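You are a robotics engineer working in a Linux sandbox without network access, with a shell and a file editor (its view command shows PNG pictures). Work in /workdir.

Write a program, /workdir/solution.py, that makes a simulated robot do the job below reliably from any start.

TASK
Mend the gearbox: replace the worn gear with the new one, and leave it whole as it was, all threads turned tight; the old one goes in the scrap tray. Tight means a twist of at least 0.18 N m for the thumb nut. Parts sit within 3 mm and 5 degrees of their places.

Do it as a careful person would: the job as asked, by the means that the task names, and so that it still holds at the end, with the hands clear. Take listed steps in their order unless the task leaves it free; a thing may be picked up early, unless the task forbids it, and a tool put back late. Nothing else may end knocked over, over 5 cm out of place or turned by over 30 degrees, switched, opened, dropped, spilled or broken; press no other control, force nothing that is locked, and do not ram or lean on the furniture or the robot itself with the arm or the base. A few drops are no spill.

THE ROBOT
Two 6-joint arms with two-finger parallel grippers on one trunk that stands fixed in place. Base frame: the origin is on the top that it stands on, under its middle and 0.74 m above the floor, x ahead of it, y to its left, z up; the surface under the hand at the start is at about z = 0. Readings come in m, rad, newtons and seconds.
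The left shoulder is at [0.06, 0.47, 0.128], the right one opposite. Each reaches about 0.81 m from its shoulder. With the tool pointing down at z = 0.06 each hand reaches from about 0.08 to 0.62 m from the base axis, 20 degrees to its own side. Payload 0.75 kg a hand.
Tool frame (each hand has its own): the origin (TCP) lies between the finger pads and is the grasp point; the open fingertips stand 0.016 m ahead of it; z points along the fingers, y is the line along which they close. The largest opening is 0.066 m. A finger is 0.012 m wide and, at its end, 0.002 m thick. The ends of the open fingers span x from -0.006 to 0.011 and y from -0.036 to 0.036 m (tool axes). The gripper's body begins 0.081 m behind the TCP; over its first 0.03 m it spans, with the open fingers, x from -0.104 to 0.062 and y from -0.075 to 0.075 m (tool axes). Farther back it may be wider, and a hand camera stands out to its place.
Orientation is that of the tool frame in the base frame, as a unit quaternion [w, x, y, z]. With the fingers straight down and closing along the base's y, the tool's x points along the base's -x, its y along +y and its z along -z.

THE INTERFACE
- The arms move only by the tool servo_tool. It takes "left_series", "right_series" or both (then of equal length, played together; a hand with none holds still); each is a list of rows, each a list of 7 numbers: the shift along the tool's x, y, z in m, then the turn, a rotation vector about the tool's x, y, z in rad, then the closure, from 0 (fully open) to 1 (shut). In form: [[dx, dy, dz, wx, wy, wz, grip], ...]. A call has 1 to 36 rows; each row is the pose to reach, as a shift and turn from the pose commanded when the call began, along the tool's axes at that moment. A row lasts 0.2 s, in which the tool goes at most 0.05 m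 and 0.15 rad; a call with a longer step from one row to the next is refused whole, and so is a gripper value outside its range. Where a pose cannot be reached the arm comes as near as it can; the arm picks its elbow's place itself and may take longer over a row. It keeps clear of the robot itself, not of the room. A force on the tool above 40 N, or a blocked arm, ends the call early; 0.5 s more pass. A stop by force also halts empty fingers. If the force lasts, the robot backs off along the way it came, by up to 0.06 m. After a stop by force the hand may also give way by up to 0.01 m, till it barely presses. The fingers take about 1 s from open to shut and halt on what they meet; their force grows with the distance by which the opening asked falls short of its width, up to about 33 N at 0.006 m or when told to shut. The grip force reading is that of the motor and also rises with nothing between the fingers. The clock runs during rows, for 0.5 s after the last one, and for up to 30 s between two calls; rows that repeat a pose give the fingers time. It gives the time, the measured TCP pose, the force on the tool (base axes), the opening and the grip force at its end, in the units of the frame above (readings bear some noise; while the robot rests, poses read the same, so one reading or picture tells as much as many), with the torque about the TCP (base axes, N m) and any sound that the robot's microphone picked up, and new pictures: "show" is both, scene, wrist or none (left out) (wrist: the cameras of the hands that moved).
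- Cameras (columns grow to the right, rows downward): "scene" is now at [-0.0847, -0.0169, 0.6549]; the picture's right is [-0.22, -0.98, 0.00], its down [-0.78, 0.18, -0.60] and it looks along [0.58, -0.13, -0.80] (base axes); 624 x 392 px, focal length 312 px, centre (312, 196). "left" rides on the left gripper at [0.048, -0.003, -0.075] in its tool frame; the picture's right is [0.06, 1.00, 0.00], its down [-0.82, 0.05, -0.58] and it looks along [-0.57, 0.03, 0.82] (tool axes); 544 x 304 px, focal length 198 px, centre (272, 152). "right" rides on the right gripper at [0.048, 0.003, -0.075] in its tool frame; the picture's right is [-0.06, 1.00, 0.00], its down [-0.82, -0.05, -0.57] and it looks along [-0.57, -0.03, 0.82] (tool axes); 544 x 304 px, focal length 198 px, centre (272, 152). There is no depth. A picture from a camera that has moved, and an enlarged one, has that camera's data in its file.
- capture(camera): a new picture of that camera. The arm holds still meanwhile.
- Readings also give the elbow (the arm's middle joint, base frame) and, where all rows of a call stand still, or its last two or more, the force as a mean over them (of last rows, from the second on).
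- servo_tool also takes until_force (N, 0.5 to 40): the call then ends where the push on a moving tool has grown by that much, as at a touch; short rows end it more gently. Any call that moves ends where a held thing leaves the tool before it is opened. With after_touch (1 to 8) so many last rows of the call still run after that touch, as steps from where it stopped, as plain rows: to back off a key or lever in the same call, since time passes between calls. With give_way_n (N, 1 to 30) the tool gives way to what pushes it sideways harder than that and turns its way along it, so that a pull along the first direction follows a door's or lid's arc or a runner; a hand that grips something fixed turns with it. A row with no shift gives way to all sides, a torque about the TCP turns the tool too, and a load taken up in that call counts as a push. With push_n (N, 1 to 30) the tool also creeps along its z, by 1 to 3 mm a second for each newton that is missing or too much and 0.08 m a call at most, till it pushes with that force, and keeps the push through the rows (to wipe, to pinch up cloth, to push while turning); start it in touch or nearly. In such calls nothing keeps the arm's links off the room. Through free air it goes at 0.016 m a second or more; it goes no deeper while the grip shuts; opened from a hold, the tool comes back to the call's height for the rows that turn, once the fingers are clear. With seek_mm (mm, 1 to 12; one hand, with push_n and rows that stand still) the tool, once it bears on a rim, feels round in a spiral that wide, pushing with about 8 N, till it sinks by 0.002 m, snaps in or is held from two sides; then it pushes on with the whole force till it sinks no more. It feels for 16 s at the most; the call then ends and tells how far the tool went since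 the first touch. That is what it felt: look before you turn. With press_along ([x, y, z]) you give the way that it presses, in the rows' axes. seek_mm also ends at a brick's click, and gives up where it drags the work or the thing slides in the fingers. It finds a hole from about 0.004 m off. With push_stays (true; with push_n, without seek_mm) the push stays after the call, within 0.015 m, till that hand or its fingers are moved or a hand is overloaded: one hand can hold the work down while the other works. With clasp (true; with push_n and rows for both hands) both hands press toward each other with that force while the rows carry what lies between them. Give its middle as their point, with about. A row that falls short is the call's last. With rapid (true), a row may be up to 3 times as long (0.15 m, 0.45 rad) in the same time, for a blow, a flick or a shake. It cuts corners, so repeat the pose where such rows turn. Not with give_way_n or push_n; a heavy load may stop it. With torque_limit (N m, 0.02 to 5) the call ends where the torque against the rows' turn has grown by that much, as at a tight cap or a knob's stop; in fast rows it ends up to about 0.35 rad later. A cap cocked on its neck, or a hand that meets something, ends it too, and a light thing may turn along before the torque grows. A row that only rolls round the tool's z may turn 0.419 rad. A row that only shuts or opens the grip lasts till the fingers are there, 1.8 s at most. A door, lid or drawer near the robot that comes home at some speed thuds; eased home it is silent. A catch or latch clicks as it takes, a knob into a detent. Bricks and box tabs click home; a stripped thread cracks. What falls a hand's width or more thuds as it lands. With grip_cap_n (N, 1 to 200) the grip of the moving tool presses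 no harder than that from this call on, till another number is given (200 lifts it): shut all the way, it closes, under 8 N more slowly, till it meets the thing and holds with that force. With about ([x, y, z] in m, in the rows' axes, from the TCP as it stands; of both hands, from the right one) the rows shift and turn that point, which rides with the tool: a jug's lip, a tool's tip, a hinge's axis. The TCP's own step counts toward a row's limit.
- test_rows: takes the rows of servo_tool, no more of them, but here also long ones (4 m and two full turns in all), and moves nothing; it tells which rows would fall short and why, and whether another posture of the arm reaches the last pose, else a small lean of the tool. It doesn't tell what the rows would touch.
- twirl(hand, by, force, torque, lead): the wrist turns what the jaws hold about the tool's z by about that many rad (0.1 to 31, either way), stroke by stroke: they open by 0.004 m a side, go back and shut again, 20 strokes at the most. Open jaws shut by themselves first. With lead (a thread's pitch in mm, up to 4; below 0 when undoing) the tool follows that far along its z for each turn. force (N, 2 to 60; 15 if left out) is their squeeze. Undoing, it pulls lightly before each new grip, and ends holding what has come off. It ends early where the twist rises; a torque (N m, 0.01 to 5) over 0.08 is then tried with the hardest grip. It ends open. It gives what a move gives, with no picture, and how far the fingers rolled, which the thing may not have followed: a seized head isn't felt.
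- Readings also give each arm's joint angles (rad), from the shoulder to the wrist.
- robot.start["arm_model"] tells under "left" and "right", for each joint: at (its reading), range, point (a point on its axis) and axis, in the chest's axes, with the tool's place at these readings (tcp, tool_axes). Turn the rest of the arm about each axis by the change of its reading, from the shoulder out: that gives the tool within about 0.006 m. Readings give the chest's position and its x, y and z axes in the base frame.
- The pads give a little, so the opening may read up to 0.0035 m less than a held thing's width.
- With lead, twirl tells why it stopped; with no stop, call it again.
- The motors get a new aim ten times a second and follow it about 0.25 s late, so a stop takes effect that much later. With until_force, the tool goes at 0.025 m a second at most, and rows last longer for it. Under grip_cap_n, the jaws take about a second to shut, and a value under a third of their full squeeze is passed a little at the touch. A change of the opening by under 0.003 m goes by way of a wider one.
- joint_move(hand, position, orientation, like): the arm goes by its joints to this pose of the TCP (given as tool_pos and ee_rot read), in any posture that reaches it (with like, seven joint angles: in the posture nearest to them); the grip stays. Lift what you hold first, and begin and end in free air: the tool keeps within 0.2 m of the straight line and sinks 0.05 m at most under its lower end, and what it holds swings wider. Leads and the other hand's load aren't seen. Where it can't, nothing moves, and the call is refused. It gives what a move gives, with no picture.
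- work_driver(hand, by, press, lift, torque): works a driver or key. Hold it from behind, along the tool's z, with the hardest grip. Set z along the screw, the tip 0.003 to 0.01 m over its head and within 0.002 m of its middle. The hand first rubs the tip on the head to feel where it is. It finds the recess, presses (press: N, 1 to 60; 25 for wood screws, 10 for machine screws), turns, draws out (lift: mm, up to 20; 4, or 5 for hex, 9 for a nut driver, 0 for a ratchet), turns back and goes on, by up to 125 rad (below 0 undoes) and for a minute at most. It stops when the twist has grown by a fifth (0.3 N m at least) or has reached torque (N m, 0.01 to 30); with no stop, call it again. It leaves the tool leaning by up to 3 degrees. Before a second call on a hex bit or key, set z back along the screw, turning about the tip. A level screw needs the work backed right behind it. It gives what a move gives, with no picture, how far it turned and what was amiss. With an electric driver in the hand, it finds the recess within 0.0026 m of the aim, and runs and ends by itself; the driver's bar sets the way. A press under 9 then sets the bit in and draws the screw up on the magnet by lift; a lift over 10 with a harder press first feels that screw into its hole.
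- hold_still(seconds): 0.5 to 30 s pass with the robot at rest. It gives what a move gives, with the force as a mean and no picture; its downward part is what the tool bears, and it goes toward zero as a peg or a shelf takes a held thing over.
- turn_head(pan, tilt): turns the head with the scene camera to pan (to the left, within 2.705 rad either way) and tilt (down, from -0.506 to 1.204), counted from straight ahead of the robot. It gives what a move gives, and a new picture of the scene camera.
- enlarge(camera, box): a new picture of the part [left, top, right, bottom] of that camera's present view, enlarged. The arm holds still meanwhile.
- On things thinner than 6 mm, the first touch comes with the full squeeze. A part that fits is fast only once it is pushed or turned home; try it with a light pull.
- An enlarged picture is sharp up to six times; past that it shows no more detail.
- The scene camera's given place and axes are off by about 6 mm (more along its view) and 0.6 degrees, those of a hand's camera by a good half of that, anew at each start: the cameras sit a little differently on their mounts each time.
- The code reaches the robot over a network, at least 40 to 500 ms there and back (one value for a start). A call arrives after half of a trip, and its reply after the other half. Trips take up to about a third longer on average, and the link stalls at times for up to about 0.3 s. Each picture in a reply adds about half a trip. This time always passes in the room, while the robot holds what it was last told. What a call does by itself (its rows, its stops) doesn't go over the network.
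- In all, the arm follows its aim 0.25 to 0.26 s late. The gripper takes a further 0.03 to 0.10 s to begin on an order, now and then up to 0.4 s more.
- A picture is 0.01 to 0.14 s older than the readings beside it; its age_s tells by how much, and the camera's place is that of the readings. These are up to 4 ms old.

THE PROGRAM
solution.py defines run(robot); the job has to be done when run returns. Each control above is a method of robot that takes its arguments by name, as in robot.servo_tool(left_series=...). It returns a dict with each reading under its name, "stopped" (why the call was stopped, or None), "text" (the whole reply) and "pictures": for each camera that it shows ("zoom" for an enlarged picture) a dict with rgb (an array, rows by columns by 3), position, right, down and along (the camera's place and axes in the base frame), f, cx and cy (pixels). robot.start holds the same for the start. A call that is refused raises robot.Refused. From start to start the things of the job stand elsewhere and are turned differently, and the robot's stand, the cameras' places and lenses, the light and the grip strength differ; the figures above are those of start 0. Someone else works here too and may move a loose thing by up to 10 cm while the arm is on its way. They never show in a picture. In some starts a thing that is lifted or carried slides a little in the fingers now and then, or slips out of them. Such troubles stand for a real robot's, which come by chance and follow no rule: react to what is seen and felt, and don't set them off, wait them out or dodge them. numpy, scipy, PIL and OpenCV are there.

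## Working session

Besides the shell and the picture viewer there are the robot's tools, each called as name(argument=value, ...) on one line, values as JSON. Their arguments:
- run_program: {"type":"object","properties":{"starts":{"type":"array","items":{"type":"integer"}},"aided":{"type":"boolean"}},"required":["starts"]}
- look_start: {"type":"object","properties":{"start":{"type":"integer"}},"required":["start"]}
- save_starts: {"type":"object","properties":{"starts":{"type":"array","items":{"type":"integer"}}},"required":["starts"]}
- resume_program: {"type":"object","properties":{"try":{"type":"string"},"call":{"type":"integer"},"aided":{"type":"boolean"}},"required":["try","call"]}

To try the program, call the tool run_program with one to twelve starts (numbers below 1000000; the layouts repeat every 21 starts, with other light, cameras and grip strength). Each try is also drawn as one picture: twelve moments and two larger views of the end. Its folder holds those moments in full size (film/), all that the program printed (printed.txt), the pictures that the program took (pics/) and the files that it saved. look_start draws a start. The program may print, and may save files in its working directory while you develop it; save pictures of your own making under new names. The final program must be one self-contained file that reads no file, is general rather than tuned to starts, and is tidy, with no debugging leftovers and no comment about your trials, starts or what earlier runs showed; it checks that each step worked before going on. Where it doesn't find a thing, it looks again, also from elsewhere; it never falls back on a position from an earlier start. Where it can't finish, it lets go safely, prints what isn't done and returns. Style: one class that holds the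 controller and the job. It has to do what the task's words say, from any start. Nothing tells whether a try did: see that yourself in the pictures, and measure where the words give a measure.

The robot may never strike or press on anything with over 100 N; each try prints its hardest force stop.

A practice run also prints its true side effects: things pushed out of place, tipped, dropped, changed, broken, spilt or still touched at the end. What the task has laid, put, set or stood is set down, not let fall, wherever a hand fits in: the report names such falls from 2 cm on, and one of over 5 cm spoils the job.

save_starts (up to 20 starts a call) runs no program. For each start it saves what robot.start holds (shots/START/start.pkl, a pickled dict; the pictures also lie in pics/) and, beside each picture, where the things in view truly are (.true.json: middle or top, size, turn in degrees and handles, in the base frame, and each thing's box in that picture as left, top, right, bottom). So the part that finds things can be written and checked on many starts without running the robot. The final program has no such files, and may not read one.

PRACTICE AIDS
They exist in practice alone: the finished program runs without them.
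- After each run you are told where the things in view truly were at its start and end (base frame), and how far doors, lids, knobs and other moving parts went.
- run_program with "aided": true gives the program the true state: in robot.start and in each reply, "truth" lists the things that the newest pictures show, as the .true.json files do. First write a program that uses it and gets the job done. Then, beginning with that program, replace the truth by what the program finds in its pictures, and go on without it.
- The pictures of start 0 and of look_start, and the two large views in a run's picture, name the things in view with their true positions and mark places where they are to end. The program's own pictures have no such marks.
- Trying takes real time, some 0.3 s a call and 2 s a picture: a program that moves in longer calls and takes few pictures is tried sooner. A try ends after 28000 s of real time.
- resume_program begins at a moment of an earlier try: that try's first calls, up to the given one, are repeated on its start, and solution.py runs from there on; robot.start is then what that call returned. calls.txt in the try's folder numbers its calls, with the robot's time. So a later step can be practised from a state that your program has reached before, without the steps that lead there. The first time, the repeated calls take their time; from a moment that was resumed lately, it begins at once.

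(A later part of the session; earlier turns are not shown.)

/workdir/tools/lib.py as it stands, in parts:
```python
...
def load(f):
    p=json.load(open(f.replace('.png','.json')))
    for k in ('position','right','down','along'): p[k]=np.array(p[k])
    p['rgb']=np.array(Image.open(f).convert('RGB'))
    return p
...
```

```bash
cd /workdir && cat tools/vis.py tools/ctl.py tools/fing.py
```

```text
import numpy as np, cv2
from scipy.spatial.transform import Rotation as Rot
def proj(p,P):
    d=np.asarray(P,float)-p['position']
    z=d@p['along']
    return np.stack([p['cx']+p['f']*(d@p['right'])/z, p['cy']+p['f']*(d@p['down'])/z],-1)
def frame(p=(0,0,0),w=(0,0,0)):
    T=np.eye(4); T[:3,:3]=Rot.from_rotvec(w).as_matrix(); T[:3,3]=p; return T
def app(T,P): return np.asarray(P,float)@T[:3,:3].T+T[:3,3]
def seg(a,b,n,pol=0):
    a=np.array(a,float);b=np.array(b,float); t=(np.arange(n)+.5)/n
    return np.c_[a+t[:,None]*(b-a),np.tile((b-a)/np.linalg.norm(b-a),(n,1)),np.full(n,pol)]
def rect(x0,x1,y0,y1,z,n,pol=0):
    c=[(x0,y0,z),(x1,y0,z),(x1,y1,z),(x0,y1,z)]
    return np.vstack([seg(c[i],c[(i+1)%4],n,pol) for i in range(4)])
def circ(c,r,n,pol=0,a0=0,a1=2*np.pi):
    a=a0+(np.arange(n)+.5)/n*(a1-a0); z=np.zeros(n)
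    return np.c_[np.array(c)+r*np.c_[np.cos(a),np.sin(a),z],-np.sin(a),np.cos(a),z,np.full(n,pol)]
def gray(p):
    if 'g' not in p: p['g']=cv2.GaussianBlur(np.log(p['rgb'].astype(np.float32).mean(2)+12),(0,0),0.7)
    return p['g']
def profiles(p,T,M,S):
    X=app(T,M[:,:3]); uv=proj(p,X); t=proj(p,X+1e-4*M[:,3:6]@T[:3,:3].T)-uv; t/=np.linalg.norm(t,axis=1)[:,None]+1e-12
    n=np.c_[-t[:,1],t[:,0]]
    K=int(np.clip(round(0.0014*p['f']/np.linalg.norm(X.mean(0)-p['position'])),2,12))
    s=np.arange(-S-K,S+K+1); g=gray(p); acc=0
    for k in (-1.5,0,1.5):
        q=(uv[:,None]+k*t[:,None]+s[None,:,None]*n[:,None]-0.5).astype(np.float32)
        acc=acc+cv2.remap(g,q[...,0],q[...,1],cv2.INTER_LINEAR,borderMode=cv2.BORDER_REPLICATE)/3
    L=acc.shape[1]; d=(acc[:,K+1:L-K+1]-acc[:,K-1:L-K-1])/2
    sm=cv2.GaussianBlur(acc,(0,1),K*0.35,sigmaY=1e-3)
    a,c,m=sm[:,:L-2*K],sm[:,2*K:],sm[:,K:L-K]
    ridge=((a+c)/2-m-0.25*np.abs(a-c))/2
    d=np.where(M[:,6:7]==2,ridge,np.where(M[:,6:7]==0,np.abs(d),d*M[:,6:7]))
    H,W=g.shape
    ok=(uv[:,0]>3)&(uv[:,0]<W-3)&(uv[:,1]>3)&(uv[:,1]<H-3)
    return uv,n,d,ok
def fit(pics,model,T,sig=(0.02,)*3+(0.1,)*3,ranges=(0.008,0.005,0.003,0.002,0.001,0.001,0.0007),thr=0.02):
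    T=T.copy(); x=np.zeros(6); sig=np.array(sig)
    for rg in ranges:
        obs=[]
        for p in pics:
            M=model(app(np.linalg.inv(T),p['position'])) if callable(model) else model
            dist=np.linalg.norm(T[:3,3]-p['position']); S=max(2,int(round(rg*p['f']/dist)))
            uv,n,d,ok=profiles(p,T,M,S)
            s=np.arange(-S,S+1)
            pk=np.zeros_like(d); pk[:,1:-1]=np.where((d[:,1:-1]>=d[:,2:])&(d[:,1:-1]>d[:,:-2]),d[:,1:-1],0)
            k=np.argmax(np.minimum(pk,thr*5)*np.exp(-(s/S)**2)+0.05*pk,1); i=np.arange(len(k)); k=np.clip(k,1,2*S-1)
            a,b,c=d[i,k-1],d[i,k],d[i,k+1]
            off=s[k]+np.clip(0.5*(a-c)/np.minimum(a-2*b+c,-1e-9),-.5,.5)
            good=ok&(pk[i,k]>thr)
            obs.append((p,M[good,:3],(uv+n*off[:,None])[good],n[good],S,ok.sum()))
        for it in range(4):
            A=np.diag(1/sig**2); g=-x/sig**2; res=[]
            for p,X,m,n,S,_ in obs:
                uv=proj(p,app(T,X)); r=((m-uv)*n).sum(1)
                J=np.stack([((proj(p,app(T@frame(e[:3],e[3:]),X))-uv)*n).sum(1)/1e-6 for e in np.eye(6)*1e-6],1)
                c=max(0.5,S*0.25); w=1/(1+(r/c)**2)**2/max(1,c*c)
                A+=J.T@(J*w[:,None]); g+=J.T@(w*r); res.append(r)
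            dx=np.linalg.solve(A,g); x+=dx; T=T@frame(dx[:3],dx[3:])
    r=np.concatenate(res); tot=sum(o[5] for o in obs)
    inl=np.abs(r)<1
    return T,dict(share=inl.sum()/max(tot,1),rms=np.sqrt(np.mean(r[inl]**2)) if inl.any() else 9,obs=obs,sd=np.sqrt(np.diag(np.linalg.inv(A))))
def draw(p,T,M,info=None,sc=2,gain=1.6):
    im=np.clip(255*(p['rgb']/255.*gain)**0.7,0,255).astype(np.uint8)
    im=cv2.resize(im,None,fx=sc,fy=sc,interpolation=cv2.INTER_CUBIC)
    if callable(M): M=M(app(np.linalg.inv(T),p['position']))
    for u in proj(p,app(T,M[:,:3])): cv2.circle(im,tuple(np.round((u*sc-.5)*16).astype(int)),20,(255,0,0),-1,cv2.LINE_AA,4)
    if info:
        for o in info['obs']:
            if o[0] is p:
                for u in o[2]: cv2.circle(im,tuple(np.round((u*sc-.5)*16).astype(int)),14,(0,255,0),-1,cv2.LINE_AA,4)
    return im
import pickle
np.set_printoptions(precision=4,suppress=True,linewidth=200)
HANDS=('left','right'); JOINTS=[0,1,3,4,5,6]
def rv(R): return Rot.from_matrix(R[:3,:3]).as_rotvec()
def down(p,yaw):
    T=frame(p,(0,0,yaw)); T[:3,1:3]*=-1; return T
def diff(A,B): return np.r_[A[:3,3]-B[:3,3],rv(A[:3,:3]@B[:3,:3].T)]
class B:
    BAND=np.array([4.5,13,7.5,2,1.5,4.5])*1e-3
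    def __init__(s,robot,start=None):
        s.robot=robot; s.log=[]; s.grip={h:0. for h in HANDS}
        st=start or robot.start; s.chain={}; s.q={}
        for h in HANDS:
            m=st['arm_model'][h]; ax=np.array(m['axis'])[JOINTS]; T=frame(np.array(m['tcp'])+st['chest position']); T[:3,:3]=Rot.from_matrix(np.array(m['tool_axes']).T).as_matrix()
            s.chain[h]=(np.array(m['at'])[JOINTS],np.array(m['point'])[JOINTS]+st['chest position'],ax/np.linalg.norm(ax,axis=1)[:,None],T)
        s.slack={h:np.zeros(6) for h in HANDS}; s.off={h:np.zeros(6) for h in HANDS}
        s.take(robot.start)
    def fk(s,h,q,full=False):
        at,pt,ax,T0=s.chain[h]; R=np.eye(3);t=np.zeros(3);P=[];A=[]
        Qs=Rot.from_rotvec(ax*(q-at)[:,None]).as_matrix()
        for i in range(6):
            P.append(R@pt[i]+t);A.append(R@ax[i]); t=t+R@(pt[i]-Qs[i]@pt[i]);R=R@Qs[i]
        T=np.eye(4);T[:3,:3]=R;T[:3,3]=t;T=T@T0
        if full:
            P=np.array(P);A=np.array(A); return T,np.vstack([np.cross(A,T[:3,3]-P).T,A.T]),P
        return T
    def ik(s,h,T,q):
        q=np.array(q,float)
        for i in range(40):
            F,J,_=s.fk(h,q,True); e=diff(T,F)
            if np.abs(e).max()<1e-6:break
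            d=np.linalg.solve(J.T@J+1e-7*np.eye(6),J.T@e); q+=d*min(1,0.3/np.abs(d).max())
        return q
    def rpose(s,h):
        q=s.r[h+'_ee_rot']; T=frame(s.r[h+'_tool_pos']); T[:3,:3]=Rot.from_quat([*q[1:],q[0]]).as_matrix(); return T
    def take(s,r):
        s.r=r
        for h in HANDS: s.q[h]=s.ik(h,s.rpose(h),np.array(r[h+'_joint angles'])[JOINTS])
    def pose(s,h): return s.fk(h,s.q[h]+s.off[h])
    def call(s,name,**k):
        r=getattr(s.robot,name)(**k)
        if 'left_tool_pos' in r: s.take(r)
        s.log.append((name,k,r)); return r
    def play(s,h,qs,hold=0,**k):
        """qs: joint readings wanted row by row"""
        q0=s.q[h].copy(); a0=q0+s.slack[h]; inv=np.linalg.inv(s.fk(h,a0)); rows=[]; sl=s.slack[h].copy(); last=q0.copy()
        for q in qs:
            mv=np.abs(q-last)>1e-3
            sl=np.where(mv,np.sign(q-last)*s.BAND,sl); last=np.where(mv,q,last)
            D=inv@s.fk(h,last+sl); rows.append([*map(float,D[:3,3]),*map(float,rv(D)),s.grip[h]])
        r=s.call('servo_tool',**{h+'_series':rows+rows[-1:]*hold},**k)
        s.slack[h]=np.clip(last+sl-s.q[h],-s.BAND,s.BAND)
        moved=np.abs(s.q[h]-q0)>3e-3
        s.slack[h]=np.where(moved,sl,s.slack[h])
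        return r
    def line(s,h,T,step=0.03,astep=0.1,**k):
        F=s.pose(h); e=diff(T,F); n=int(max(1,np.ceil(np.linalg.norm(e[:3])/step),np.ceil(np.linalg.norm(e[3:])/astep)))
        q=s.q[h]+s.off[h]; qs=[]
        for i in range(1,n+1):
            G=frame(F[:3,3]+e[:3]*i/n,e[3:]*i/n); G[:3,:3]=G[:3,:3]@F[:3,:3]
            q=s.ik(h,G,q); qs.append(q-s.off[h])
        return s.play(h,qs,**k)
    def go(s,h,T,it=4,tol=0.0005,verbose=True,**k):
        out=[]
        for i in range(it):
            r=s.line(h,T,**k); e=diff(s.pose(h),T); out.append(str(np.round(e[:3]*1e3,1)))
            if np.linalg.norm(e[:2])<tol and abs(e[2])<2*tol: break
        if verbose: print(h,' '.join(out),np.round(np.degrees(e[3:]),2),r['stopped'] or '')
        return r
    def setgrip(s,h,g,**k):
        s.grip[h]=g; return s.call('servo_tool',**{h+'_series':[[0,0,0,0,0,0,g]]},**k)
    def zoom(s,cam,p,P,w):
        u,v=proj(p,P); H,W=p['rgb'].shape[:2]; hh=w*H/W
        u=np.clip(u,w,W-w); v=np.clip(v,hh,H-hh)
        return s.call('enlarge',camera=cam,box=[int(u-w),int(v-hh),int(u+w),int(v+hh)])['pictures']['zoom']
    def cap(s,cam): return s.call('capture',camera=cam)['pictures'][cam]
    def save(s): pickle.dump(s.log,open('log.pkl','wb'))
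def finger_model(gap=0.066,x0=0.0):
    out=[]
    for s in (1,-1):
        y=gap/2
        pts=np.array([(.0127,y+.0083,-.012),(.0050,y+.0016,.016),(.005,y,.016),(-.005,y,.016),(-.0079,y,-.005)])*[1,s,1]+[x0,0,0]
        out+=[seg(pts[0],pts[1],20,s),seg(pts[2],pts[3],12,s),seg(pts[3],pts[4],16,s)]
    return np.vstack(out)
def search(p,T,M,shifts,cap=0.15):
    g=gray(p)
    gx=cv2.Sobel(cv2.GaussianBlur(g,(0,0),1.0),cv2.CV_32F,1,0)/8; gy=cv2.Sobel(cv2.GaussianBlur(g,(0,0),1.0),cv2.CV_32F,0,1)/8
    X=app(T,M[:,:3]); uv=proj(p,X); t=proj(p,X+1e-4*M[:,3:6]@T[:3,:3].T)-uv; t/=np.linalg.norm(t,axis=1)[:,None]+1e-12
    q=(proj(p,X[None]+(shifts@T[:3,:3].T)[:,None])-.5).astype(np.float32)
    d=-t[:,1]*cv2.remap(gx,q[...,0],q[...,1],cv2.INTER_LINEAR)+t[:,0]*cv2.remap(gy,q[...,0],q[...,1],cv2.INTER_LINEAR)
    d=np.where(M[:,6]==0,np.abs(d),d*M[:,6]); sc=np.clip(d,-cap,cap).mean(1)
    return T@frame(shifts[np.argmax(sc)]),sc.max()
def grid(rx,ry,rz,st):
    return np.stack(np.meshgrid(*[np.arange(-r,r+1e-9,st) for r in (rx,ry,rz)]),-1).reshape(-1,3)
```

```bash
cd /workdir && cat tools/dev.py tools/lib.py tools/mont.py; cat /tmp/ba.py; cat /tmp/an7.py
```

```text
inv=np.linalg.inv
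def box_edges(x0,x1,y0,y1,z0,z1,eye,step=0.003,pol=1,bottom=True):
    """visible edges; silhouette edges carry polarity (pol=1: box darker than ground)"""
    out=[]; c=[(x0,y0),(x1,y0),(x1,y1),(x0,y1)]; see=[eye[1]<y0,eye[0]>x1,eye[1]>y1,eye[0]<x0]
    for i in range(4):
        a,b=c[i],c[(i+1)%4]; n=int(np.hypot(a[0]-b[0],a[1]-b[1])/step)
        out.append(seg((*a,z1),(*b,z1),n,0 if see[i] else pol))
        if see[i] and bottom: out.append(seg((*a,z0),(*b,z0),n,pol))
        if see[i]!=see[i-1]: out.append(seg((*a,z0),(*a,z1),max(2,int((z1-z0)/step)),pol*(-1 if see[i] else 1)))
    return np.vstack(out)
def closed_model(eye):
    M=box_edges(-.064,.064,-.029,.029,.012,.058,eye)
    return M[~((M[:,0]<-.0635)&(np.abs(M[:,1])<.02))]
class D(B):
    BAND=np.array([3.5,12,5.5,1.0,0.5,3.5])*1e-3
    def __init__(s,robot,state=None):
        st=pickle.load(open(state,'rb')) if state else None
        s.start=st['start'] if st else robot.start
        super().__init__(robot,s.start)
        s.E={h:np.eye(4) for h in HANDS}; s.mount={h:np.eye(4) for h in HANDS}; s.mem={}
        if st: s.E,s.mount,s.mem,s.grip,s.slack=st['E'],st['mount'],st['mem'],st['grip'],st['slack']
    def dump(s): pickle.dump(dict(start=s.start,E=s.E,mount=s.mount,mem=s.mem,grip=s.grip,slack=s.slack),open('state.pkl','wb')); s.save()
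    def w(s,h='left'): return s.E[h]@s.pose(h)
    def wgo(s,T,h='left',**k): return s.go(h,inv(s.E[h])@T,**k)
    def wline(s,T,h='left',**k): return s.line(h,inv(s.E[h])@T,**k)
    def fix(s,h,p):
        if h=='scene': return p
        F=s.rpose(h); X=s.E[h]@F@s.mount[h]@inv(F); p=dict(p); p['position']=app(X,p['position'])
        for k in ('right','down','along'): p[k]=X[:3,:3]@p[k]
        return p
    def look(s,h='left',P=None,w=None):
        p=s.fix(h,s.cap(h))
        return [p] if P is None else [p,s.fix(h,s.zoom(h,p,P,w))]
    def calib(s,h='left'):
        z=s.call('enlarge',camera=h,box=[170,70,374,184])['pictures']['zoom']; T0=s.rpose(h); M=finger_model(.0668,.003)
        T,sc=search(z,T0,M,grid(.012,.012,.012,.001))
        T,info=fit([z],M,T,sig=(.01,)*3+(.006,)*3,ranges=(.002,.001,.001,.0005))
        s.mount[h]=inv(T)@T0; print('mount',s.mount[h][:3,3]*1e3,info['share'])
    def locate(s,G,model,first=False,P=(0.01,0,.05),w=170):
        pics=s.look('left',app(G,P),w); T=G
        if first: T,_=search(pics[0],G,model(app(inv(G),pics[0]['position'])),grid(.02,.02,.008,.002))
        T,info=fit(pics[:1],model,T,ranges=(.006,.004,.003,.002,.001)); T,info=fit(pics,model,T,ranges=(.002,.001,.001,.0007))
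        d=inv(G)@T; print('seen',np.round(app(d,[0,0,.066])*1e3-[0,0,66],1),np.round(np.degrees(rv(d)),2),round(info['share'],2),round(info['rms'],2))
        s.E['left']=G@inv(T)@s.E['left']
    def show(s,tag=''):
        r=s.r; G=s.mem['G']; d=inv(G)@s.w()
        print(tag,'t',r['time_s'],'tcp',np.round(d[:3,3]*1e3,1),'rot',np.round(np.degrees(rv(d@frame(w=(np.pi,0,0)))),1),'F',r['left_ft_force'],'Tq',r['left_torque'],'gap',r['left_finger_gap'],r['left_grip_force'],r['stopped'])
        ex=[l for l in r['text'].split('\n') if not l.startswith(('left_','right_','chest','head','time_s','left joints'))]
        if ex: print('   ',ex)
import json,numpy as np,cv2
from PIL import Image
def load(f):
    p=json.load(open(f.replace('.png','.json')))
    for k in ('position','right','down','along'): p[k]=np.array(p[k])
    p['rgb']=np.array(Image.open(f).convert('RGB'))
    return p
def proj(p,P):
    d=np.asarray(P,float)-p['position']
    z=d@p['along']
    return np.stack([p['cx']+p['f']*(d@p['right'])/z, p['cy']+p['f']*(d@p['down'])/z],-1)
def ray(p,uv):
    uv=np.asarray(uv,float)
    return p['along']+((uv[...,0:1]-p['cx'])*p['right']+(uv[...,1:2]-p['cy'])*p['down'])/p['f']
def onz(p,uv,z):
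    d=ray(p,uv); return p['position']+d*((z-p['position'][2])/d[...,2:3])
from scipy.spatial.transform import Rotation as Rot
import pickle
np.set_printoptions(precision=4,suppress=True,linewidth=200)
def plots(items,out,cols=3,w=420,h=280):
    rows=(len(items)+cols-1)//cols
    M=np.full((rows*h,cols*w,3),255,np.uint8)
    C=[(0,0,200),(200,0,0),(0,140,0),(200,120,0),(150,0,150),(0,150,150),(80,80,80)]
    for k,(title,series) in enumerate(items):
        ox,oy=(k%cols)*w,(k//cols)*h
        xs=np.concatenate([np.asarray(s[0],float) for s in series]); ys=np.concatenate([np.asarray(s[1],float) for s in series])
        x0,x1,y0,y1=xs.min(),xs.max()+1e-9,ys.min(),ys.max()+1e-9
        f=lambda x,y:(int(ox+50+(x-x0)/(x1-x0)*(w-60)),int(oy+h-25-(y-y0)/(y1-y0)*(h-50)))
        cv2.rectangle(M,f(x0,y0),f(x1,y1),(180,180,180))
        if y0<0<y1: cv2.line(M,f(x0,0),f(x1,0),(180,180,180))
        for t,pt in ((f'{y0:.3g}',(ox,oy+h-25)),(f'{y1:.3g}',(ox,oy+30)),(f'{x0:.3g}',(ox+50,oy+h-8)),(f'{x1:.3g}',(ox+w-50,oy+h-8)),(title,(ox+60,oy+15))):
            cv2.putText(M,t,pt,0,0.42,(0,0,0),1,cv2.LINE_AA)
        for i,s in enumerate(series):
            pts=[f(x,y) for x,y in zip(s[0],s[1])]
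            if len(s)<3: cv2.polylines(M,[np.array(pts,np.int32)],False,C[i%7],1,cv2.LINE_AA)
            for p in pts: cv2.circle(M,p,2,C[i%7],-1)
    Image.fromarray(M).save(out)
def pose(r,h):
    q=r[h+'_ee_rot']; return np.array(r[h+'_tool_pos']),Rot.from_quat([q[1],q[2],q[3],q[0]]).as_matrix()
class Arm:
    def __init__(s,start,h):
        m=start['arm_model'][h]; k=[0,1,3,4,5,6]
        s.at=np.array(m['at'])[k]; s.pt=np.array(m['point'])[k]+start['chest position']; s.ax=np.array(m['axis'])[k]
        s.ax/=np.linalg.norm(s.ax,axis=1)[:,None]
        s.tcp=np.array(m['tcp'])+start['chest position']; s.R=Rot.from_matrix(np.array(m['tool_axes']).T).as_matrix()
    def fk(s,q,full=False):
        R=np.eye(3);t=np.zeros(3);P=[];A=[]
        for i in range(6):
            P.append(R@s.pt[i]+t);A.append(R@s.ax[i])
            Q=Rot.from_rotvec(s.ax[i]*(q[i]-s.at[i])).as_matrix()
            t=t+R@(s.pt[i]-Q@s.pt[i]);R=R@Q
        p=R@s.tcp+t
        if full:
            P=np.array(P);A=np.array(A)
            return p,R@s.R,np.vstack([np.cross(A,p-P).T,A.T]),P
        return p,R@s.R
    def ik(s,P,R,q):
        q=np.array(q,float)
        for i in range(30):
            p,Q,J,_=s.fk(q,True)
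            e=np.r_[P-p,Rot.from_matrix(R@Q.T).as_rotvec()]
            if np.abs(e).max()<1e-7:break
            d=np.linalg.solve(J.T@J+1e-8*np.eye(6),J.T@e); q+=d*min(1,0.3/np.abs(d).max())
        return q
def joints(r,h): return np.array(r[h+'_joint angles'])[[0,1,3,4,5,6]]
import sys,numpy as np
from PIL import Image
def mont(files,out,cols=2,rot=0,scale=1):
    ims=[Image.open(f).convert('RGB') for f in files]
    if rot: ims=[i.rotate(rot,expand=True) for i in ims]
    if scale!=1: ims=[i.resize((int(i.width*scale),int(i.height*scale)),Image.LANCZOS) for i in ims]
    w=max(i.width for i in ims);h=max(i.height for i in ims)
    rows=(len(ims)+cols-1)//cols
    M=Image.new('RGB',(w*cols,h*rows))
    for k,i in enumerate(ims): M.paste(i,((k%cols)*w,(k//cols)*h))
    M.save(out)
if __name__=='__main__':
    mont(sys.argv[5:],sys.argv[1],int(sys.argv[2]),int(sys.argv[3]),float(sys.argv[4]))
import sys; sys.path.insert(0,'tools')
from lib import *
for f in ('vis','ctl','fing'): exec(open(f'tools/{f}.py').read())
from scipy.optimize import least_squares
d='runs/011_start0/pics/'
names=['px','py','pz','qx1','qx0','qy','qz','sx','sz','sr','tz','tr','bz','br','wz','wr','uz','ur']
par0=np.array([.0608,.0252,.014,.072,-.155,.036,.011,.0345,.050,.002,.0715,.002,.046,.006,.044,.008,.053,.008])
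def hid(X,eye):
    h=np.zeros(len(X),bool)
    for cx,r,z in((.0343,.025,.028),(.0343,.025,.018),(0,.025,.041),(0,.025,.031),(-.0343,.015,.041),(-.0343,.015,.031),(-.0343,.008,.02),(0,.009,.053),(0,.004,.06),(0,.004,.07),(0,.004,.065)):
        t=(z-X[:,2])/(eye[2]-X[:,2]); P=X+t[:,None]*(eye-X)
        h|=(t>1e-3)&(np.hypot(P[:,0]-cx,P[:,1])<r)
    for z in(.03,.04,.05,.06,.07):
        t=(z-X[:,2])/(eye[2]-X[:,2]); P=X+t[:,None]*(eye-X)
        h|=(t>0)&(np.abs(P[:,1])<.027)&(P[:,0]<-.075)&(P[:,0]>-.155)
    return h
def mk(v,eye=None):
    px,py,pz,qx1,qx0,qy,qz,sx,sz,sr,tz,tr,bz,br,wz,wr,uz,ur=v
    c=[(qx0,-qy),(qx1,-qy),(qx1,qy),(qx0,qy)]; see=[eye[1]<-.036,eye[0]>.072,eye[1]>.036,eye[0]<-.155]
    out=[rect(-px,px,-py,py,pz,40,2)]
    for i in range(4):
        if not see[i]: out.append(seg((*c[i],qz),(*c[(i+1)%4],qz),(60,20)[i%2],1))
    out+=[circ((-sx,0,bz),br,24,0),circ((sx,0,wz),wr,24,0),circ((0,0,uz),ur,24,0),circ((0,0,tz),tr,12,0),circ((sx,0,sz),sr,12,0)]
    return np.vstack(out)
G=frame([.39,.055,0],[0,0,np.radians(131.5)])
views=[[f'{a}.png' for a in v] for v in (['087_zoom','089_zoom'],['092_left','093_zoom'],['096_left','097_zoom'],['100_left','101_zoom'],['104_left','105_zoom'],['109_left','110_zoom'],['113_left','114_zoom'])]
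views=[[load(d+f) for f in v] for v in views]
import colorsys
def blob(p,lo,hi):
    hsv=cv2.cvtColor(p['rgb'],cv2.COLOR_RGB2HSV); m=((hsv[...,0]>lo)&(hsv[...,0]<hi)&(hsv[...,1]>120)&(hsv[...,2]>50)).astype(np.uint8)
    n,l,st,c=cv2.connectedComponentsWithStats(m); return c[1+np.argmax(st[1:,4])]
Ts=[]; par=par0.copy()
picks=[None,[(277.5,191),(283,88),(269,239)],[(279,202),(287,60),(267,261)],[(283,232),(289,98),(272,259)],[(282,203.3),(368.7,146),(188,202)],[(266,194.7),(180.7,125.3),(354,209.3)],[(277,105),None,(266,200)]]
for v,pk in zip(views,picks):
    if pk is None: Ts.append(G@frame([0.001,-0.005,-0.0125])); continue
    X=np.array([[0,0,.0715],[.0345,0,.05],[-.0345,0,.05]])[[a is not None for a in pk]]; A=np.array([a for a in pk if a])
    r=least_squares(lambda x:np.r_[(proj(v[1],app(G@frame(x[:3],x[3:]),X))-A).ravel(),(x[3:5])*300,(x[2]+.005)*300],np.zeros(6)); Ts.append(G@frame(r.x[:3],r.x[3:]))
for rnd in range(4):
    O=[]
    for i,v in enumerate(views):
        eye=app(np.linalg.inv(Ts[i]),v[0]['position']); M=mk(par,eye); keep=~hid(M[:,:3],eye)
        Ts[i],info=fit(v,M[keep],Ts[i],ranges=(.002,.0015,.0015,.001) if rnd==0 else (.001,.001))
        for p,X,m,n,S,_ in info['obs']:
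            if p['f']<250: continue
            idx=np.array([np.argmin(np.abs(M[:,:3]-x).sum(1)) for x in X]); O.append((i,eye,p,idx,m,n))
        print(i,round(info['share'],2),round(info['rms'],2),end=' | ')
        if rnd==3 and i in(0,4,2,5): Image.fromarray(draw(v[1],Ts[i],M[keep],info,1.5,1.2)).save(f'/tmp/v{i}.png')
    def res(x):
        pr=par0+x[:len(par0)]; r=[x[:len(par0)]/np.where(np.isin(names,['qy','bz','wz','uz']),0.0001,0.003)]
        for i,eye,p,idx,m,n in O:
            dx=x[len(par0)+6*i:][:6]; r.append(((proj(p,app(Ts[i]@frame(dx[:3],dx[3:]),mk(pr,eye)[idx,:3]))-m)*n).sum(1))
        return np.concatenate(r)
    r=least_squares(res,np.r_[par-par0,np.zeros(6*len(views))],loss='cauchy',f_scale=0.5,x_scale=1e-3,max_nfev=15); par=par0+r.x[:len(par0)]
    for i in range(len(views)): dx=r.x[len(par0)+6*i:][:6]; Ts[i]=Ts[i]@frame(dx[:3],dx[3:])
    print(); print(dict(zip(names,np.round(par*1e3,2).tolist())))
for T in Ts: dd=np.linalg.inv(G)@T; print(app(dd,[0,0,.05])*1e3,np.degrees(rv(dd)))
pickle.dump((views,Ts),open('/tmp/ba.pkl','wb'))
import sys; sys.path.insert(0,'tools')
from lib import *
for f in ('vis','ctl','fing','dev'): exec(open(f'tools/{f}.py').read())
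class R0: pass
def behind(X,eye,lo,hi):
    d=eye-X; d=np.where(np.abs(d)<1e-9,1e-9,d); a=(np.array(lo)-X)/d; b=(np.array(hi)-X)/d
    t0=np.minimum(a,b).max(1); t1=np.maximum(a,b).min(1); return (t1>np.maximum(t0,0))
def cmodel(eye):
    M=closed_model(eye)
    c=[(-.155,-.036),(.072,-.036),(.072,.036),(-.155,.036)]; see=[eye[1]<-.036,eye[0]>.072,eye[1]>.036,eye[0]<-.155]
    P=np.vstack([seg((*c[i],.0102),(*c[(i+1)%4],.0102),(70,24)[i%2],1) for i in range(4) if not see[i]])
    P=P[~behind(P[:,:3],eye,(-.065,-.030,.012),(.065,.030,.059))&~behind(P[:,:3],eye,(-.152,-.026,.012),(-.08,.026,.066))]
    return np.vstack([M,P,circ((0,0,.072),.0019,16,-1)])
for S,c in ((0,(.389,.049)),(101,(.389,.049)),(202,(.354,.014))):
    L=pickle.load(open(f'runs/008_start{S}/log.pkl','rb')); rb=R0(); rb.start=pickle.load(open(f'runs/008_start{S}/start.pkl','rb')); b=D(rb)
    G=frame([*c,0],[0,0,np.radians(135)]); T=G; out=[]
    b.take(L[0][2]); z=L[2][2]['pictures']['zoom']; T0=b.rpose('left'); M=finger_model(.0668,.0025)
    Tm,sc=search(z,T0,M,grid(.012,.012,.012,.001)); Tm,info=fit([z],M,Tm,sig=(.01,)*3+(.006,)*3,ranges=(.002,.001,.001,.0005)); b.mount['left']=inv(Tm)@T0
    print('start',S,b.mount['left'][:3,3]*1e3)
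    first=True; T=None
    for i,(n,k,r) in enumerate(L):
        if 'left_tool_pos' in r: b.take(r)
        if n=='capture':
            if first: first=False; continue
            p=b.fix('left',r['pictures']['left']); z=b.fix('left',L[i+1][2]['pictures']['zoom'])
            best=None
            for rx in ((-.12,-.06,0,.06,.12) if T is None else (-.04,0,.04)):
                T1=(G if T is None else T)@frame([0,0,.07],[rx,0,0])@frame([0,0,-.07])
                T1,_=search(p,T1,closed_model(app(inv(T1),p['position'])),grid(.01,.01,.006,.002))
                T1,info=fit([p],cmodel,T1,ranges=(.004,.003,.002,.001)); T1,info=fit([p,z],cmodel,T1,ranges=(.0015,.001,.001))
                if best is None or info['share']>best[1]['share']: best=(T1,info)
            T,info=best; d=inv(G)@T; F=b.rpose('left'); e=inv(G)@G@inv(T)@F; f=inv(G)@F
            print(np.round((e-f)[:3,3]*1e3,1),np.round(np.degrees(rv(inv(d))),2),round(info['share'],2),round(info['rms'],2),'q',np.round(b.q['left'],3))
            if S==202 and len(out) in(0,11,13,14): Image.fromarray(draw(z,T,cmodel,info,1.5,1.2)).save(f'/tmp/v{len(out)}.png')
            out.append((T,b.q['left'].copy()))
```

View /workdir/start0/pics/000_scene.png

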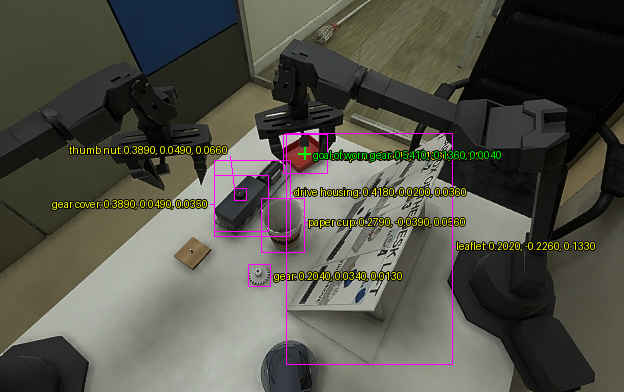

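```bash
cd /workdir && ls runs/011_start0 runs/011_start0/pics | head -150 | tr '\n' ' '; cat shots/0/pics/000_scene.true.json | head -c 3500; ls shots/0 shots/0/pics
```

```text
runs/011_start0: calls.txt film film.png log.pkl pics printed.txt solution.py state.pkl  runs/011_start0/pics: 038_left.json 038_left.png 039_zoom.json 039_zoom.png 042_left.json 042_left.png 043_zoom.json 043_zoom.png 048_left.json 048_left.png 050_left.json 050_left.png 051_zoom.json 051_zoom.png 052_scene.json 052_scene.png 053_zoom.json 053_zoom.png 057_left.json 057_left.png 060_left.json 060_left.png 061_zoom.json 061_zoom.png 065_left.json 065_left.png 066_zoom.json 066_zoom.png 069_left.json 069_left.png 070_zoom.json 070_zoom.png 076_left.json 076_left.png 077_left.json 077_left.png 078_scene.json 078_scene.png 079_zoom.json 079_zoom.png 083_left.json 083_left.png 086_scene.json 086_scene.png 087_zoom.json 087_zoom.png 088_scene.json 088_scene.png 089_zoom.json 089_zoom.png 090_left.json 090_left.png 091_left.json 091_left.png 092_left.json 092_left.png 093_zoom.json 093_zoom.png 094_left.json 094_left.png 095_left.json 095_left.png 096_left.json 096_left.png 097_zoom.json 097_zoom.png 098_left.json 098_left.png 099_left.json 099_left.png 100_left.json 100_left.png 101_zoom.json 101_zoom.png 102_left.json 102_left.png 103_left.json 103_left.png 104_left.json 104_left.png 105_zoom.json 105_zoom.png 106_left.json 106_left.png 107_left.json 107_left.png 109_left.json 109_left.png 110_zoom.json 110_zoom.png 111_left.json 111_left.png 112_left.json 112_left.png 113_left.json 113_left.png 114_zoom.json 114_zoom.png {"time_s": 0.0, "things": [{"name": "gear", "centre": [0.204, 0.034, 0.013], "size": [0.047, 0.047, 0.026], "yaw": -172.0, "tilt": 0, "foot_top_z": [0.0, 0.026], "box": [248, 264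, 270, 286]}, {"name": "gear cover", "centre": [0.389, 0.049, 0.035], "size": [0.128, 0.058, 0.046], "yaw": 135.0, "tilt": 0, "foot_top_z": [0.012, 0.058], "box": [214, 175, 268, 231]}, {"name": "thumb nut", "centre": [0.389, 0.049, 0.066], "size": [0.026, 0.026, 0.016], "yaw": 135.0, "tilt": 0, "foot_top_z": [0.058, 0.074], "box": [234, 188, 246, 200]}, {"name": "scrap tray", "top": [0.541, -0.136, 0.004], "size": [0.104, 0.084], "yaw": 118.0}, {"name": "paper cup", "centre": [0.279, -0.039, 0.056], "size": [0.09, 0.088, 0.112], "yaw": 120.0, "tilt": 0, "foot_top_z": [0.0, 0.112], "box": [261, 198, 304, 252]}, {"name": "leaflet", "centre": [0.202, -0.226, 0.133], "size": [0.42, 0.193, 0.265], "yaw": 136.0, "tilt": 0, "foot_top_z": [0.0, 0.265], "box": [286, 133, 452, 364]}, {"name": "drive housing", "centre": [0.418, 0.02, 0.036], "size": [0.227, 0.072, 0.071], "yaw": 135.0, "tilt": 0, "foot_top_z": [0.0, 0.071], "box": [214, 160, 290, 236]}, {"name": "scrap tray", "centre": [0.541, -0.136, 0.014], "size": [0.11, 0.09, 0.028], "yaw": 118.0, "tilt": 0, "foot_top_z": [0.0, 0.028], "box": [283, 134, 327, 173]}]}shots/0:
pics
start.pkl

shots/0/pics:
000_left.json
000_left.png
000_left.true.json
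000_right.json
000_right.png
000_right.true.json
000_scene.json
000_scene.png
000_scene.true.json
```

```bash
cd /workdir && P=runs/011_start0/pics; python3 tools/mont.py /tmp/m.png 3 0 0.8 $P/038_left.png $P/039_zoom.png $P/051_zoom.png $P/061_zoom.png $P/066_zoom.png $P/076_left.png $P/092_left.png $P/093_zoom.png $P/105_zoom.png $P/079_zoom.png $P/087_zoom.png $P/114_zoom.png; cat runs/011_start0/printed.txt | cut -c1-250 | head -60
```

```text
resumed t 288.7 tcp [ 3.5 -5.2 77.1] rot [ -1.4   0.1 152.5] F [-0.1, 0.0, -0.2] Tq [-0.01, 0.05, 0.0] gap 0.0654 0.0 None
    ['fingers rolled: -9.25', 'strokes: 4']
left [ 0.2  1.9 -5. ] [ 1.2  0.3 -3.2] [ 0.09  0.12 -0.39] 
seen [ 1.3 -1.6  6. ] [-2.05 -6.17 -1.79] 0.79 0.36
left [-0.2 -0.7  0.5] [-0.8  0.1 -0.1] [ 0.39  0.08 -0.06] 
seen [ 0.5 -0.2 -0.3] [-0.34  0.51 -0.39] 0.71 0.27
left [-0.4 -0.4 -2. ] [-0.8  0.1 -1.1] [1.  0.1 1.8] [-0.08 -0.2   0.  ] 
at t 300.8 tcp [-0.4 -0.8 84.9] rot [-0.1  0.2  0. ] F [1.7, -2.2, -0.1] Tq [0.01, 0.08, -0.01] gap 0.0394 0.1 None
shut t 302.4 tcp [-0.5 -3.2 87.2] rot [-0.1  0.4  0.5] F [-0.7, 1.0, 0.5] Tq [-0.06, 0.02, 0.0] gap 0.0252 12.3 None
lifted t 304.2 tcp [  0.1   0.4 107.8] rot [0.1 0.1 0. ] F [-2.3, 4.3, -2.1] Tq [0.01, -0.07, 0.0] gap 0.0252 13.3 None
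    thumb nut [0.388, 0.051, 0.093] 163.0 1
left [-0.1  1.4  4.6] [-0.24 -0.48 -0.73] 
left [-1.   0.9 -1. ] [-0.1 -0.3 -1.7] [0.36 0.22 0.27] 
touch t 311.6 tcp [168.6  69.2   7.1] rot [ 0.1  0.1 -0.1] F [0.6, -0.2, 0.3] Tq [0.01, 0.06, 0.05] gap 0.0252 12.7 None
    thumb nut [0.216, 0.132, 0.01] 162.0 1
left [-0.4  1.4 -0. ] [-0.04 -0.1   0.05] 
left [ 0.1  0.2 -1.6] [ 0.17 -0.19 -0.  ] 
left [ 0.3 -1.3 -0.4] [-0.4  0.1 -2.3] [ 0.13  0.34 -0.23] 
seen [ 0.7 -0.2 -0.8] [ 0.54  1.13 -0.37] 0.71 0.26
left [-1.1 -1.3  0.5] [ 0.1  0.4 -0.6] [-0.02  0.15  0.06] 
seen [-1.  -1.1 -2.5] [0.77 1.08 0.01] 0.7 0.25
left [ 1.  -0.1  0.2] [0.  0.5 0.1] [-0.02 -0.09 -0.09] 
at cover t 324.4 tcp [-0.2  0.7 57.6] rot [0.4 0.  0. ] F [0.4, -0.3, 1.1] Tq [0.02, 0.01, -0.05] gap 0.0659 0.0 None
shut t 325.6 tcp [ 0.  -1.4 56.2] rot [0.3 0.1 0.3] F [1.2, -0.6, 4.5] Tq [0.17, -0.11, -0.08] gap 0.0574 22.8 None
lifted t 329.5 tcp [ -0.4   1.3 135.6] rot [ 0.   0.1 -0.2] F [-3.1, 3.1, -1.1] Tq [-0.03, -0.01, 0.01] gap 0.0574 22.6 None
    gear cover [0.392, 0.048, 0.114] 131.0 0
    drive housing [0.417, 0.024, 0.036] 131.0 0
left [-0.3  0.8  3.2] [-0.49 -0.89 -0.21] 
left [-1.1  0.4 -2.2] [ 0.7 -0.2  1. ] [-0.17 -0.15  0.02] 
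touch t 338.9 tcp [267.5  26.8  30.9] rot [-0.2 -0.1  0.1] F [0.1, 0.3, 0.9] Tq [-0.15, -0.05, -0.02] gap 0.0573 22.2 stopped in row 16 (left hand): the force on the tool changed by as much as was asked; the commanded pose now lies on the row's line,
    ["stopped in row 16 (left hand): the force on the tool changed by as much as was asked; the commanded pose now lies on the row's line, as far along as the tool got"]
    gear cover [0.184, 0.229, 0.027] 132.0 4
left [-0.6 -2.4 -4.9] [-0.1 -0.8 -0.4] [ 0.22  0.18 -0.08] 
left [1.4 1.  0.1] [ 0.5 -0.4 -1.7] [-0.4   0.19 -0.07] 
left [-1.4 -0.3  1.5] [-0.9 -0.1  0.5] [ 0.13 -0.03 -0.09] 
left [1.3 1.2 0.5] [-0.1 -1.   1. ] [ 0.15 -0.34  0.19] 
left [-0.3  2.4 -1.9] [ 2.4  0.4 -0.8] [ 0.15 -0.11 -0.29] 
left [-13.9  10.9 -15.3] [-10.3  13.6   3.5] [-0.81 -0.51  0.17] 
[{'name': 'brass pinion', 'centre': [0.412, 0.029, 0.039], 'size': [0.027, 0.027, 0.015], 'yaw': 132.0, 'tilt': 0, 'foot_top_z': [0.031, 0.046]}, {'name': 'gear', 'centre': [0.204, 0.034, 0.013], 'size': [0.047, 0.047, 0.026], 'yaw': -172.0, 'tilt': 
```

View /tmp/m.png

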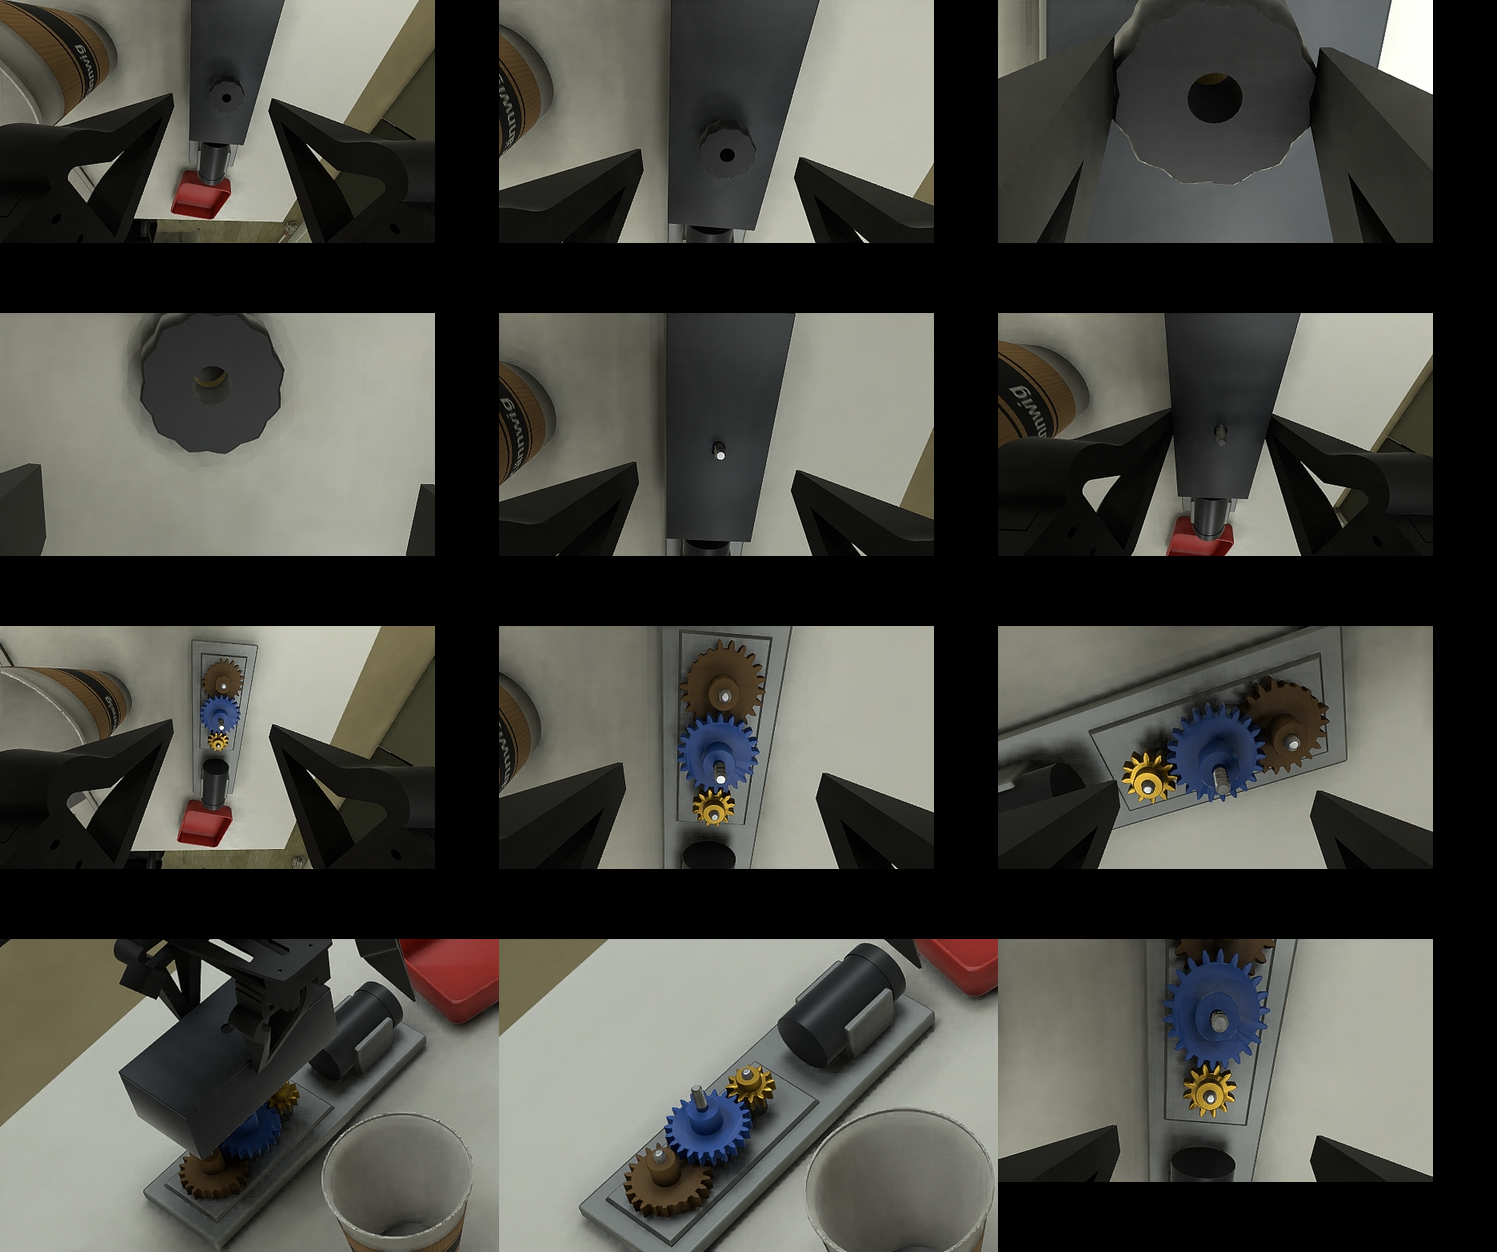

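```bash
cd /workdir && cat > /tmp/lay.py <<'E'
import json,glob,pickle,numpy as np
for n in sorted(int(d.split('/')[1]) for d in glob.glob('shots/*')):
    T={}
    for c in ('scene','left','right'):
        for t in json.load(open(f'shots/{n}/pics/000_{c}.true.json'))['things']:
            if 'centre' in t: T[t['name']]=t
    f=lambda k:(' '.join('%.3f'%v for v in T[k]['centre'][:2])+' y%4d t%2d'%(T[k]['yaw'],T[k]['tilt'])) if k in T else None
    print(n,'nut',f('thumb nut'),'| gear',f('gear'),'| tray',f('scrap tray'),'| leaf',f('leaflet'),'| cup',f('paper cup'),[k for k in T if k not in('thumb nut','gear','scrap tray','leaflet','paper cup','gear cover','drive housing')])
st=pickle.load(open('shots/0/start.pkl','rb'))
for h in ('left','right'):
    m=st['arm_model'][h]
    print({k:np.round(v,3).tolist() for k,v in m.items()})
E
python3 /tmp/lay.py; python3 tools/mont.py /tmp/m.png 3 0 0.75 shots/{1,3,5,6,9,12,13,17,19}/pics/000_scene.png
```

```text
0 nut 0.389 0.049 y 135 t 0 | gear 0.204 0.034 y-172 t 0 | tray 0.541 -0.136 y 118 t 0 | leaf 0.202 -0.226 y 136 t 0 | cup 0.279 -0.039 y 120 t 0 []
1 nut 0.389 -0.021 y 135 t 0 | gear 0.449 0.080 y -31 t 0 | tray 0.545 -0.232 y 124 t 0 | leaf 0.227 -0.349 y 134 t 0 | cup 0.279 -0.110 y 120 t 0 []
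2 nut 0.389 -0.021 y 135 t 0 | gear 0.242 0.105 y-134 t23 | tray 0.507 -0.256 y 106 t 0 | leaf 0.261 -0.163 y  88 t 9 | cup 0.408 -0.193 y-176 t83 []
3 nut 0.389 0.049 y 135 t 0 | gear 0.406 0.164 y  61 t 0 | tray 0.592 -0.139 y  99 t 0 | leaf 0.243 -0.265 y 132 t 0 | cup 0.279 -0.039 y 120 t 0 []
5 nut 0.389 0.049 y 135 t 0 | gear 0.260 0.136 y -54 t14 | tray 0.634 -0.072 y 152 t 0 | leaf 0.171 -0.228 y 133 t 0 | cup 0.279 -0.039 y 120 t 0 []
6 nut 0.389 -0.021 y 135 t 0 | gear 0.338 0.106 y -65 t23 | tray 0.522 -0.251 y 173 t 0 | leaf 0.219 -0.305 y 138 t 0 | cup 0.279 -0.110 y 120 t 0 []
8 nut 0.318 0.049 y 135 t 0 | gear 0.140 0.229 y  21 t 0 | tray 0.489 -0.131 y 157 t 0 | leaf 0.126 -0.269 y 143 t 0 | cup 0.209 -0.039 y 120 t 0 []
9 nut 0.389 -0.021 y 135 t 0 | gear 0.455 0.046 y -18 t 0 | tray 0.529 -0.252 y 161 t 0 | leaf 0.147 -0.242 y 135 t 0 | cup 0.279 -0.110 y 120 t 0 []
10 nut 0.389 0.049 y 135 t 0 | gear 0.147 0.124 y -99 t 0 | tray 0.518 -0.162 y 166 t 0 | leaf 0.180 -0.236 y 139 t 0 | cup 0.279 -0.039 y 120 t 0 []
11 nut 0.354 0.014 y 135 t 0 | gear 0.215 0.233 y 131 t 0 | tray 0.494 -0.195 y 139 t 0 | leaf 0.142 -0.259 y 145 t 0 | cup 0.244 -0.074 y 120 t 0 []
12 nut 0.389 0.049 y 135 t 0 | gear 0.250 0.139 y-128 t 0 | tray 0.583 -0.138 y 121 t 0 | leaf 0.243 -0.260 y 137 t 0 | cup 0.279 -0.039 y 120 t 0 []
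13 nut 0.354 0.014 y 135 t 0 | gear 0.488 0.042 y-129 t 0 | tray 0.540 -0.190 y 168 t 0 | leaf 0.132 -0.245 y 148 t 0 | cup 0.244 -0.074 y 120 t 0 []
14 nut 0.354 0.085 y 135 t 0 | gear 0.126 0.098 y-102 t 0 | tray 0.573 -0.088 y 161 t 0 | leaf 0.173 -0.253 y 156 t 0 | cup 0.244 -0.004 y 120 t 0 []
15 nut 0.354 0.085 y 135 t 0 | gear 0.245 0.156 y -71 t16 | tray 0.523 -0.142 y 119 t 0 | leaf 0.170 -0.239 y 136 t 0 | cup 0.244 -0.004 y 120 t 0 []
17 nut 0.389 0.049 y 135 t 0 | gear 0.267 0.212 y -47 t19 | tray 0.549 -0.146 y 120 t 0 | leaf 0.184 -0.220 y 136 t 0 | cup 0.279 -0.039 y 120 t 0 []
18 nut 0.354 0.085 y 135 t 0 | gear 0.450 0.109 y  11 t 0 | tray 0.498 -0.127 y 167 t 0 | leaf 0.183 -0.268 y 146 t 0 | cup 0.244 -0.004 y 120 t 0 []
19 nut 0.354 0.085 y 135 t 0 | gear 0.175 0.121 y  15 t 0 | tray 0.584 -0.018 y 132 t 0 | leaf 0.172 -0.260 y 128 t 0 | cup 0.244 -0.004 y 120 t 0 []Traceback (most recent call last):
  File "/tmp/lay.py", line 12, in <module>
    print({k:np.round(v,3).tolist() for k,v in m.items()})
             ~~~~~~~~^^^^^
    return _wrapfunc(a, 'round', decimals=decimals, out=out)
    return _wrapit(obj, method, *args, **kwds)
    result = getattr(arr, method)(*args, **kwds)
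numpy._core._exceptions._UFuncOutputCastingError: Cannot cast ufunc 'multiply' output from dtype('float64') to dtype('bool') with casting rule 'same_kind'
```

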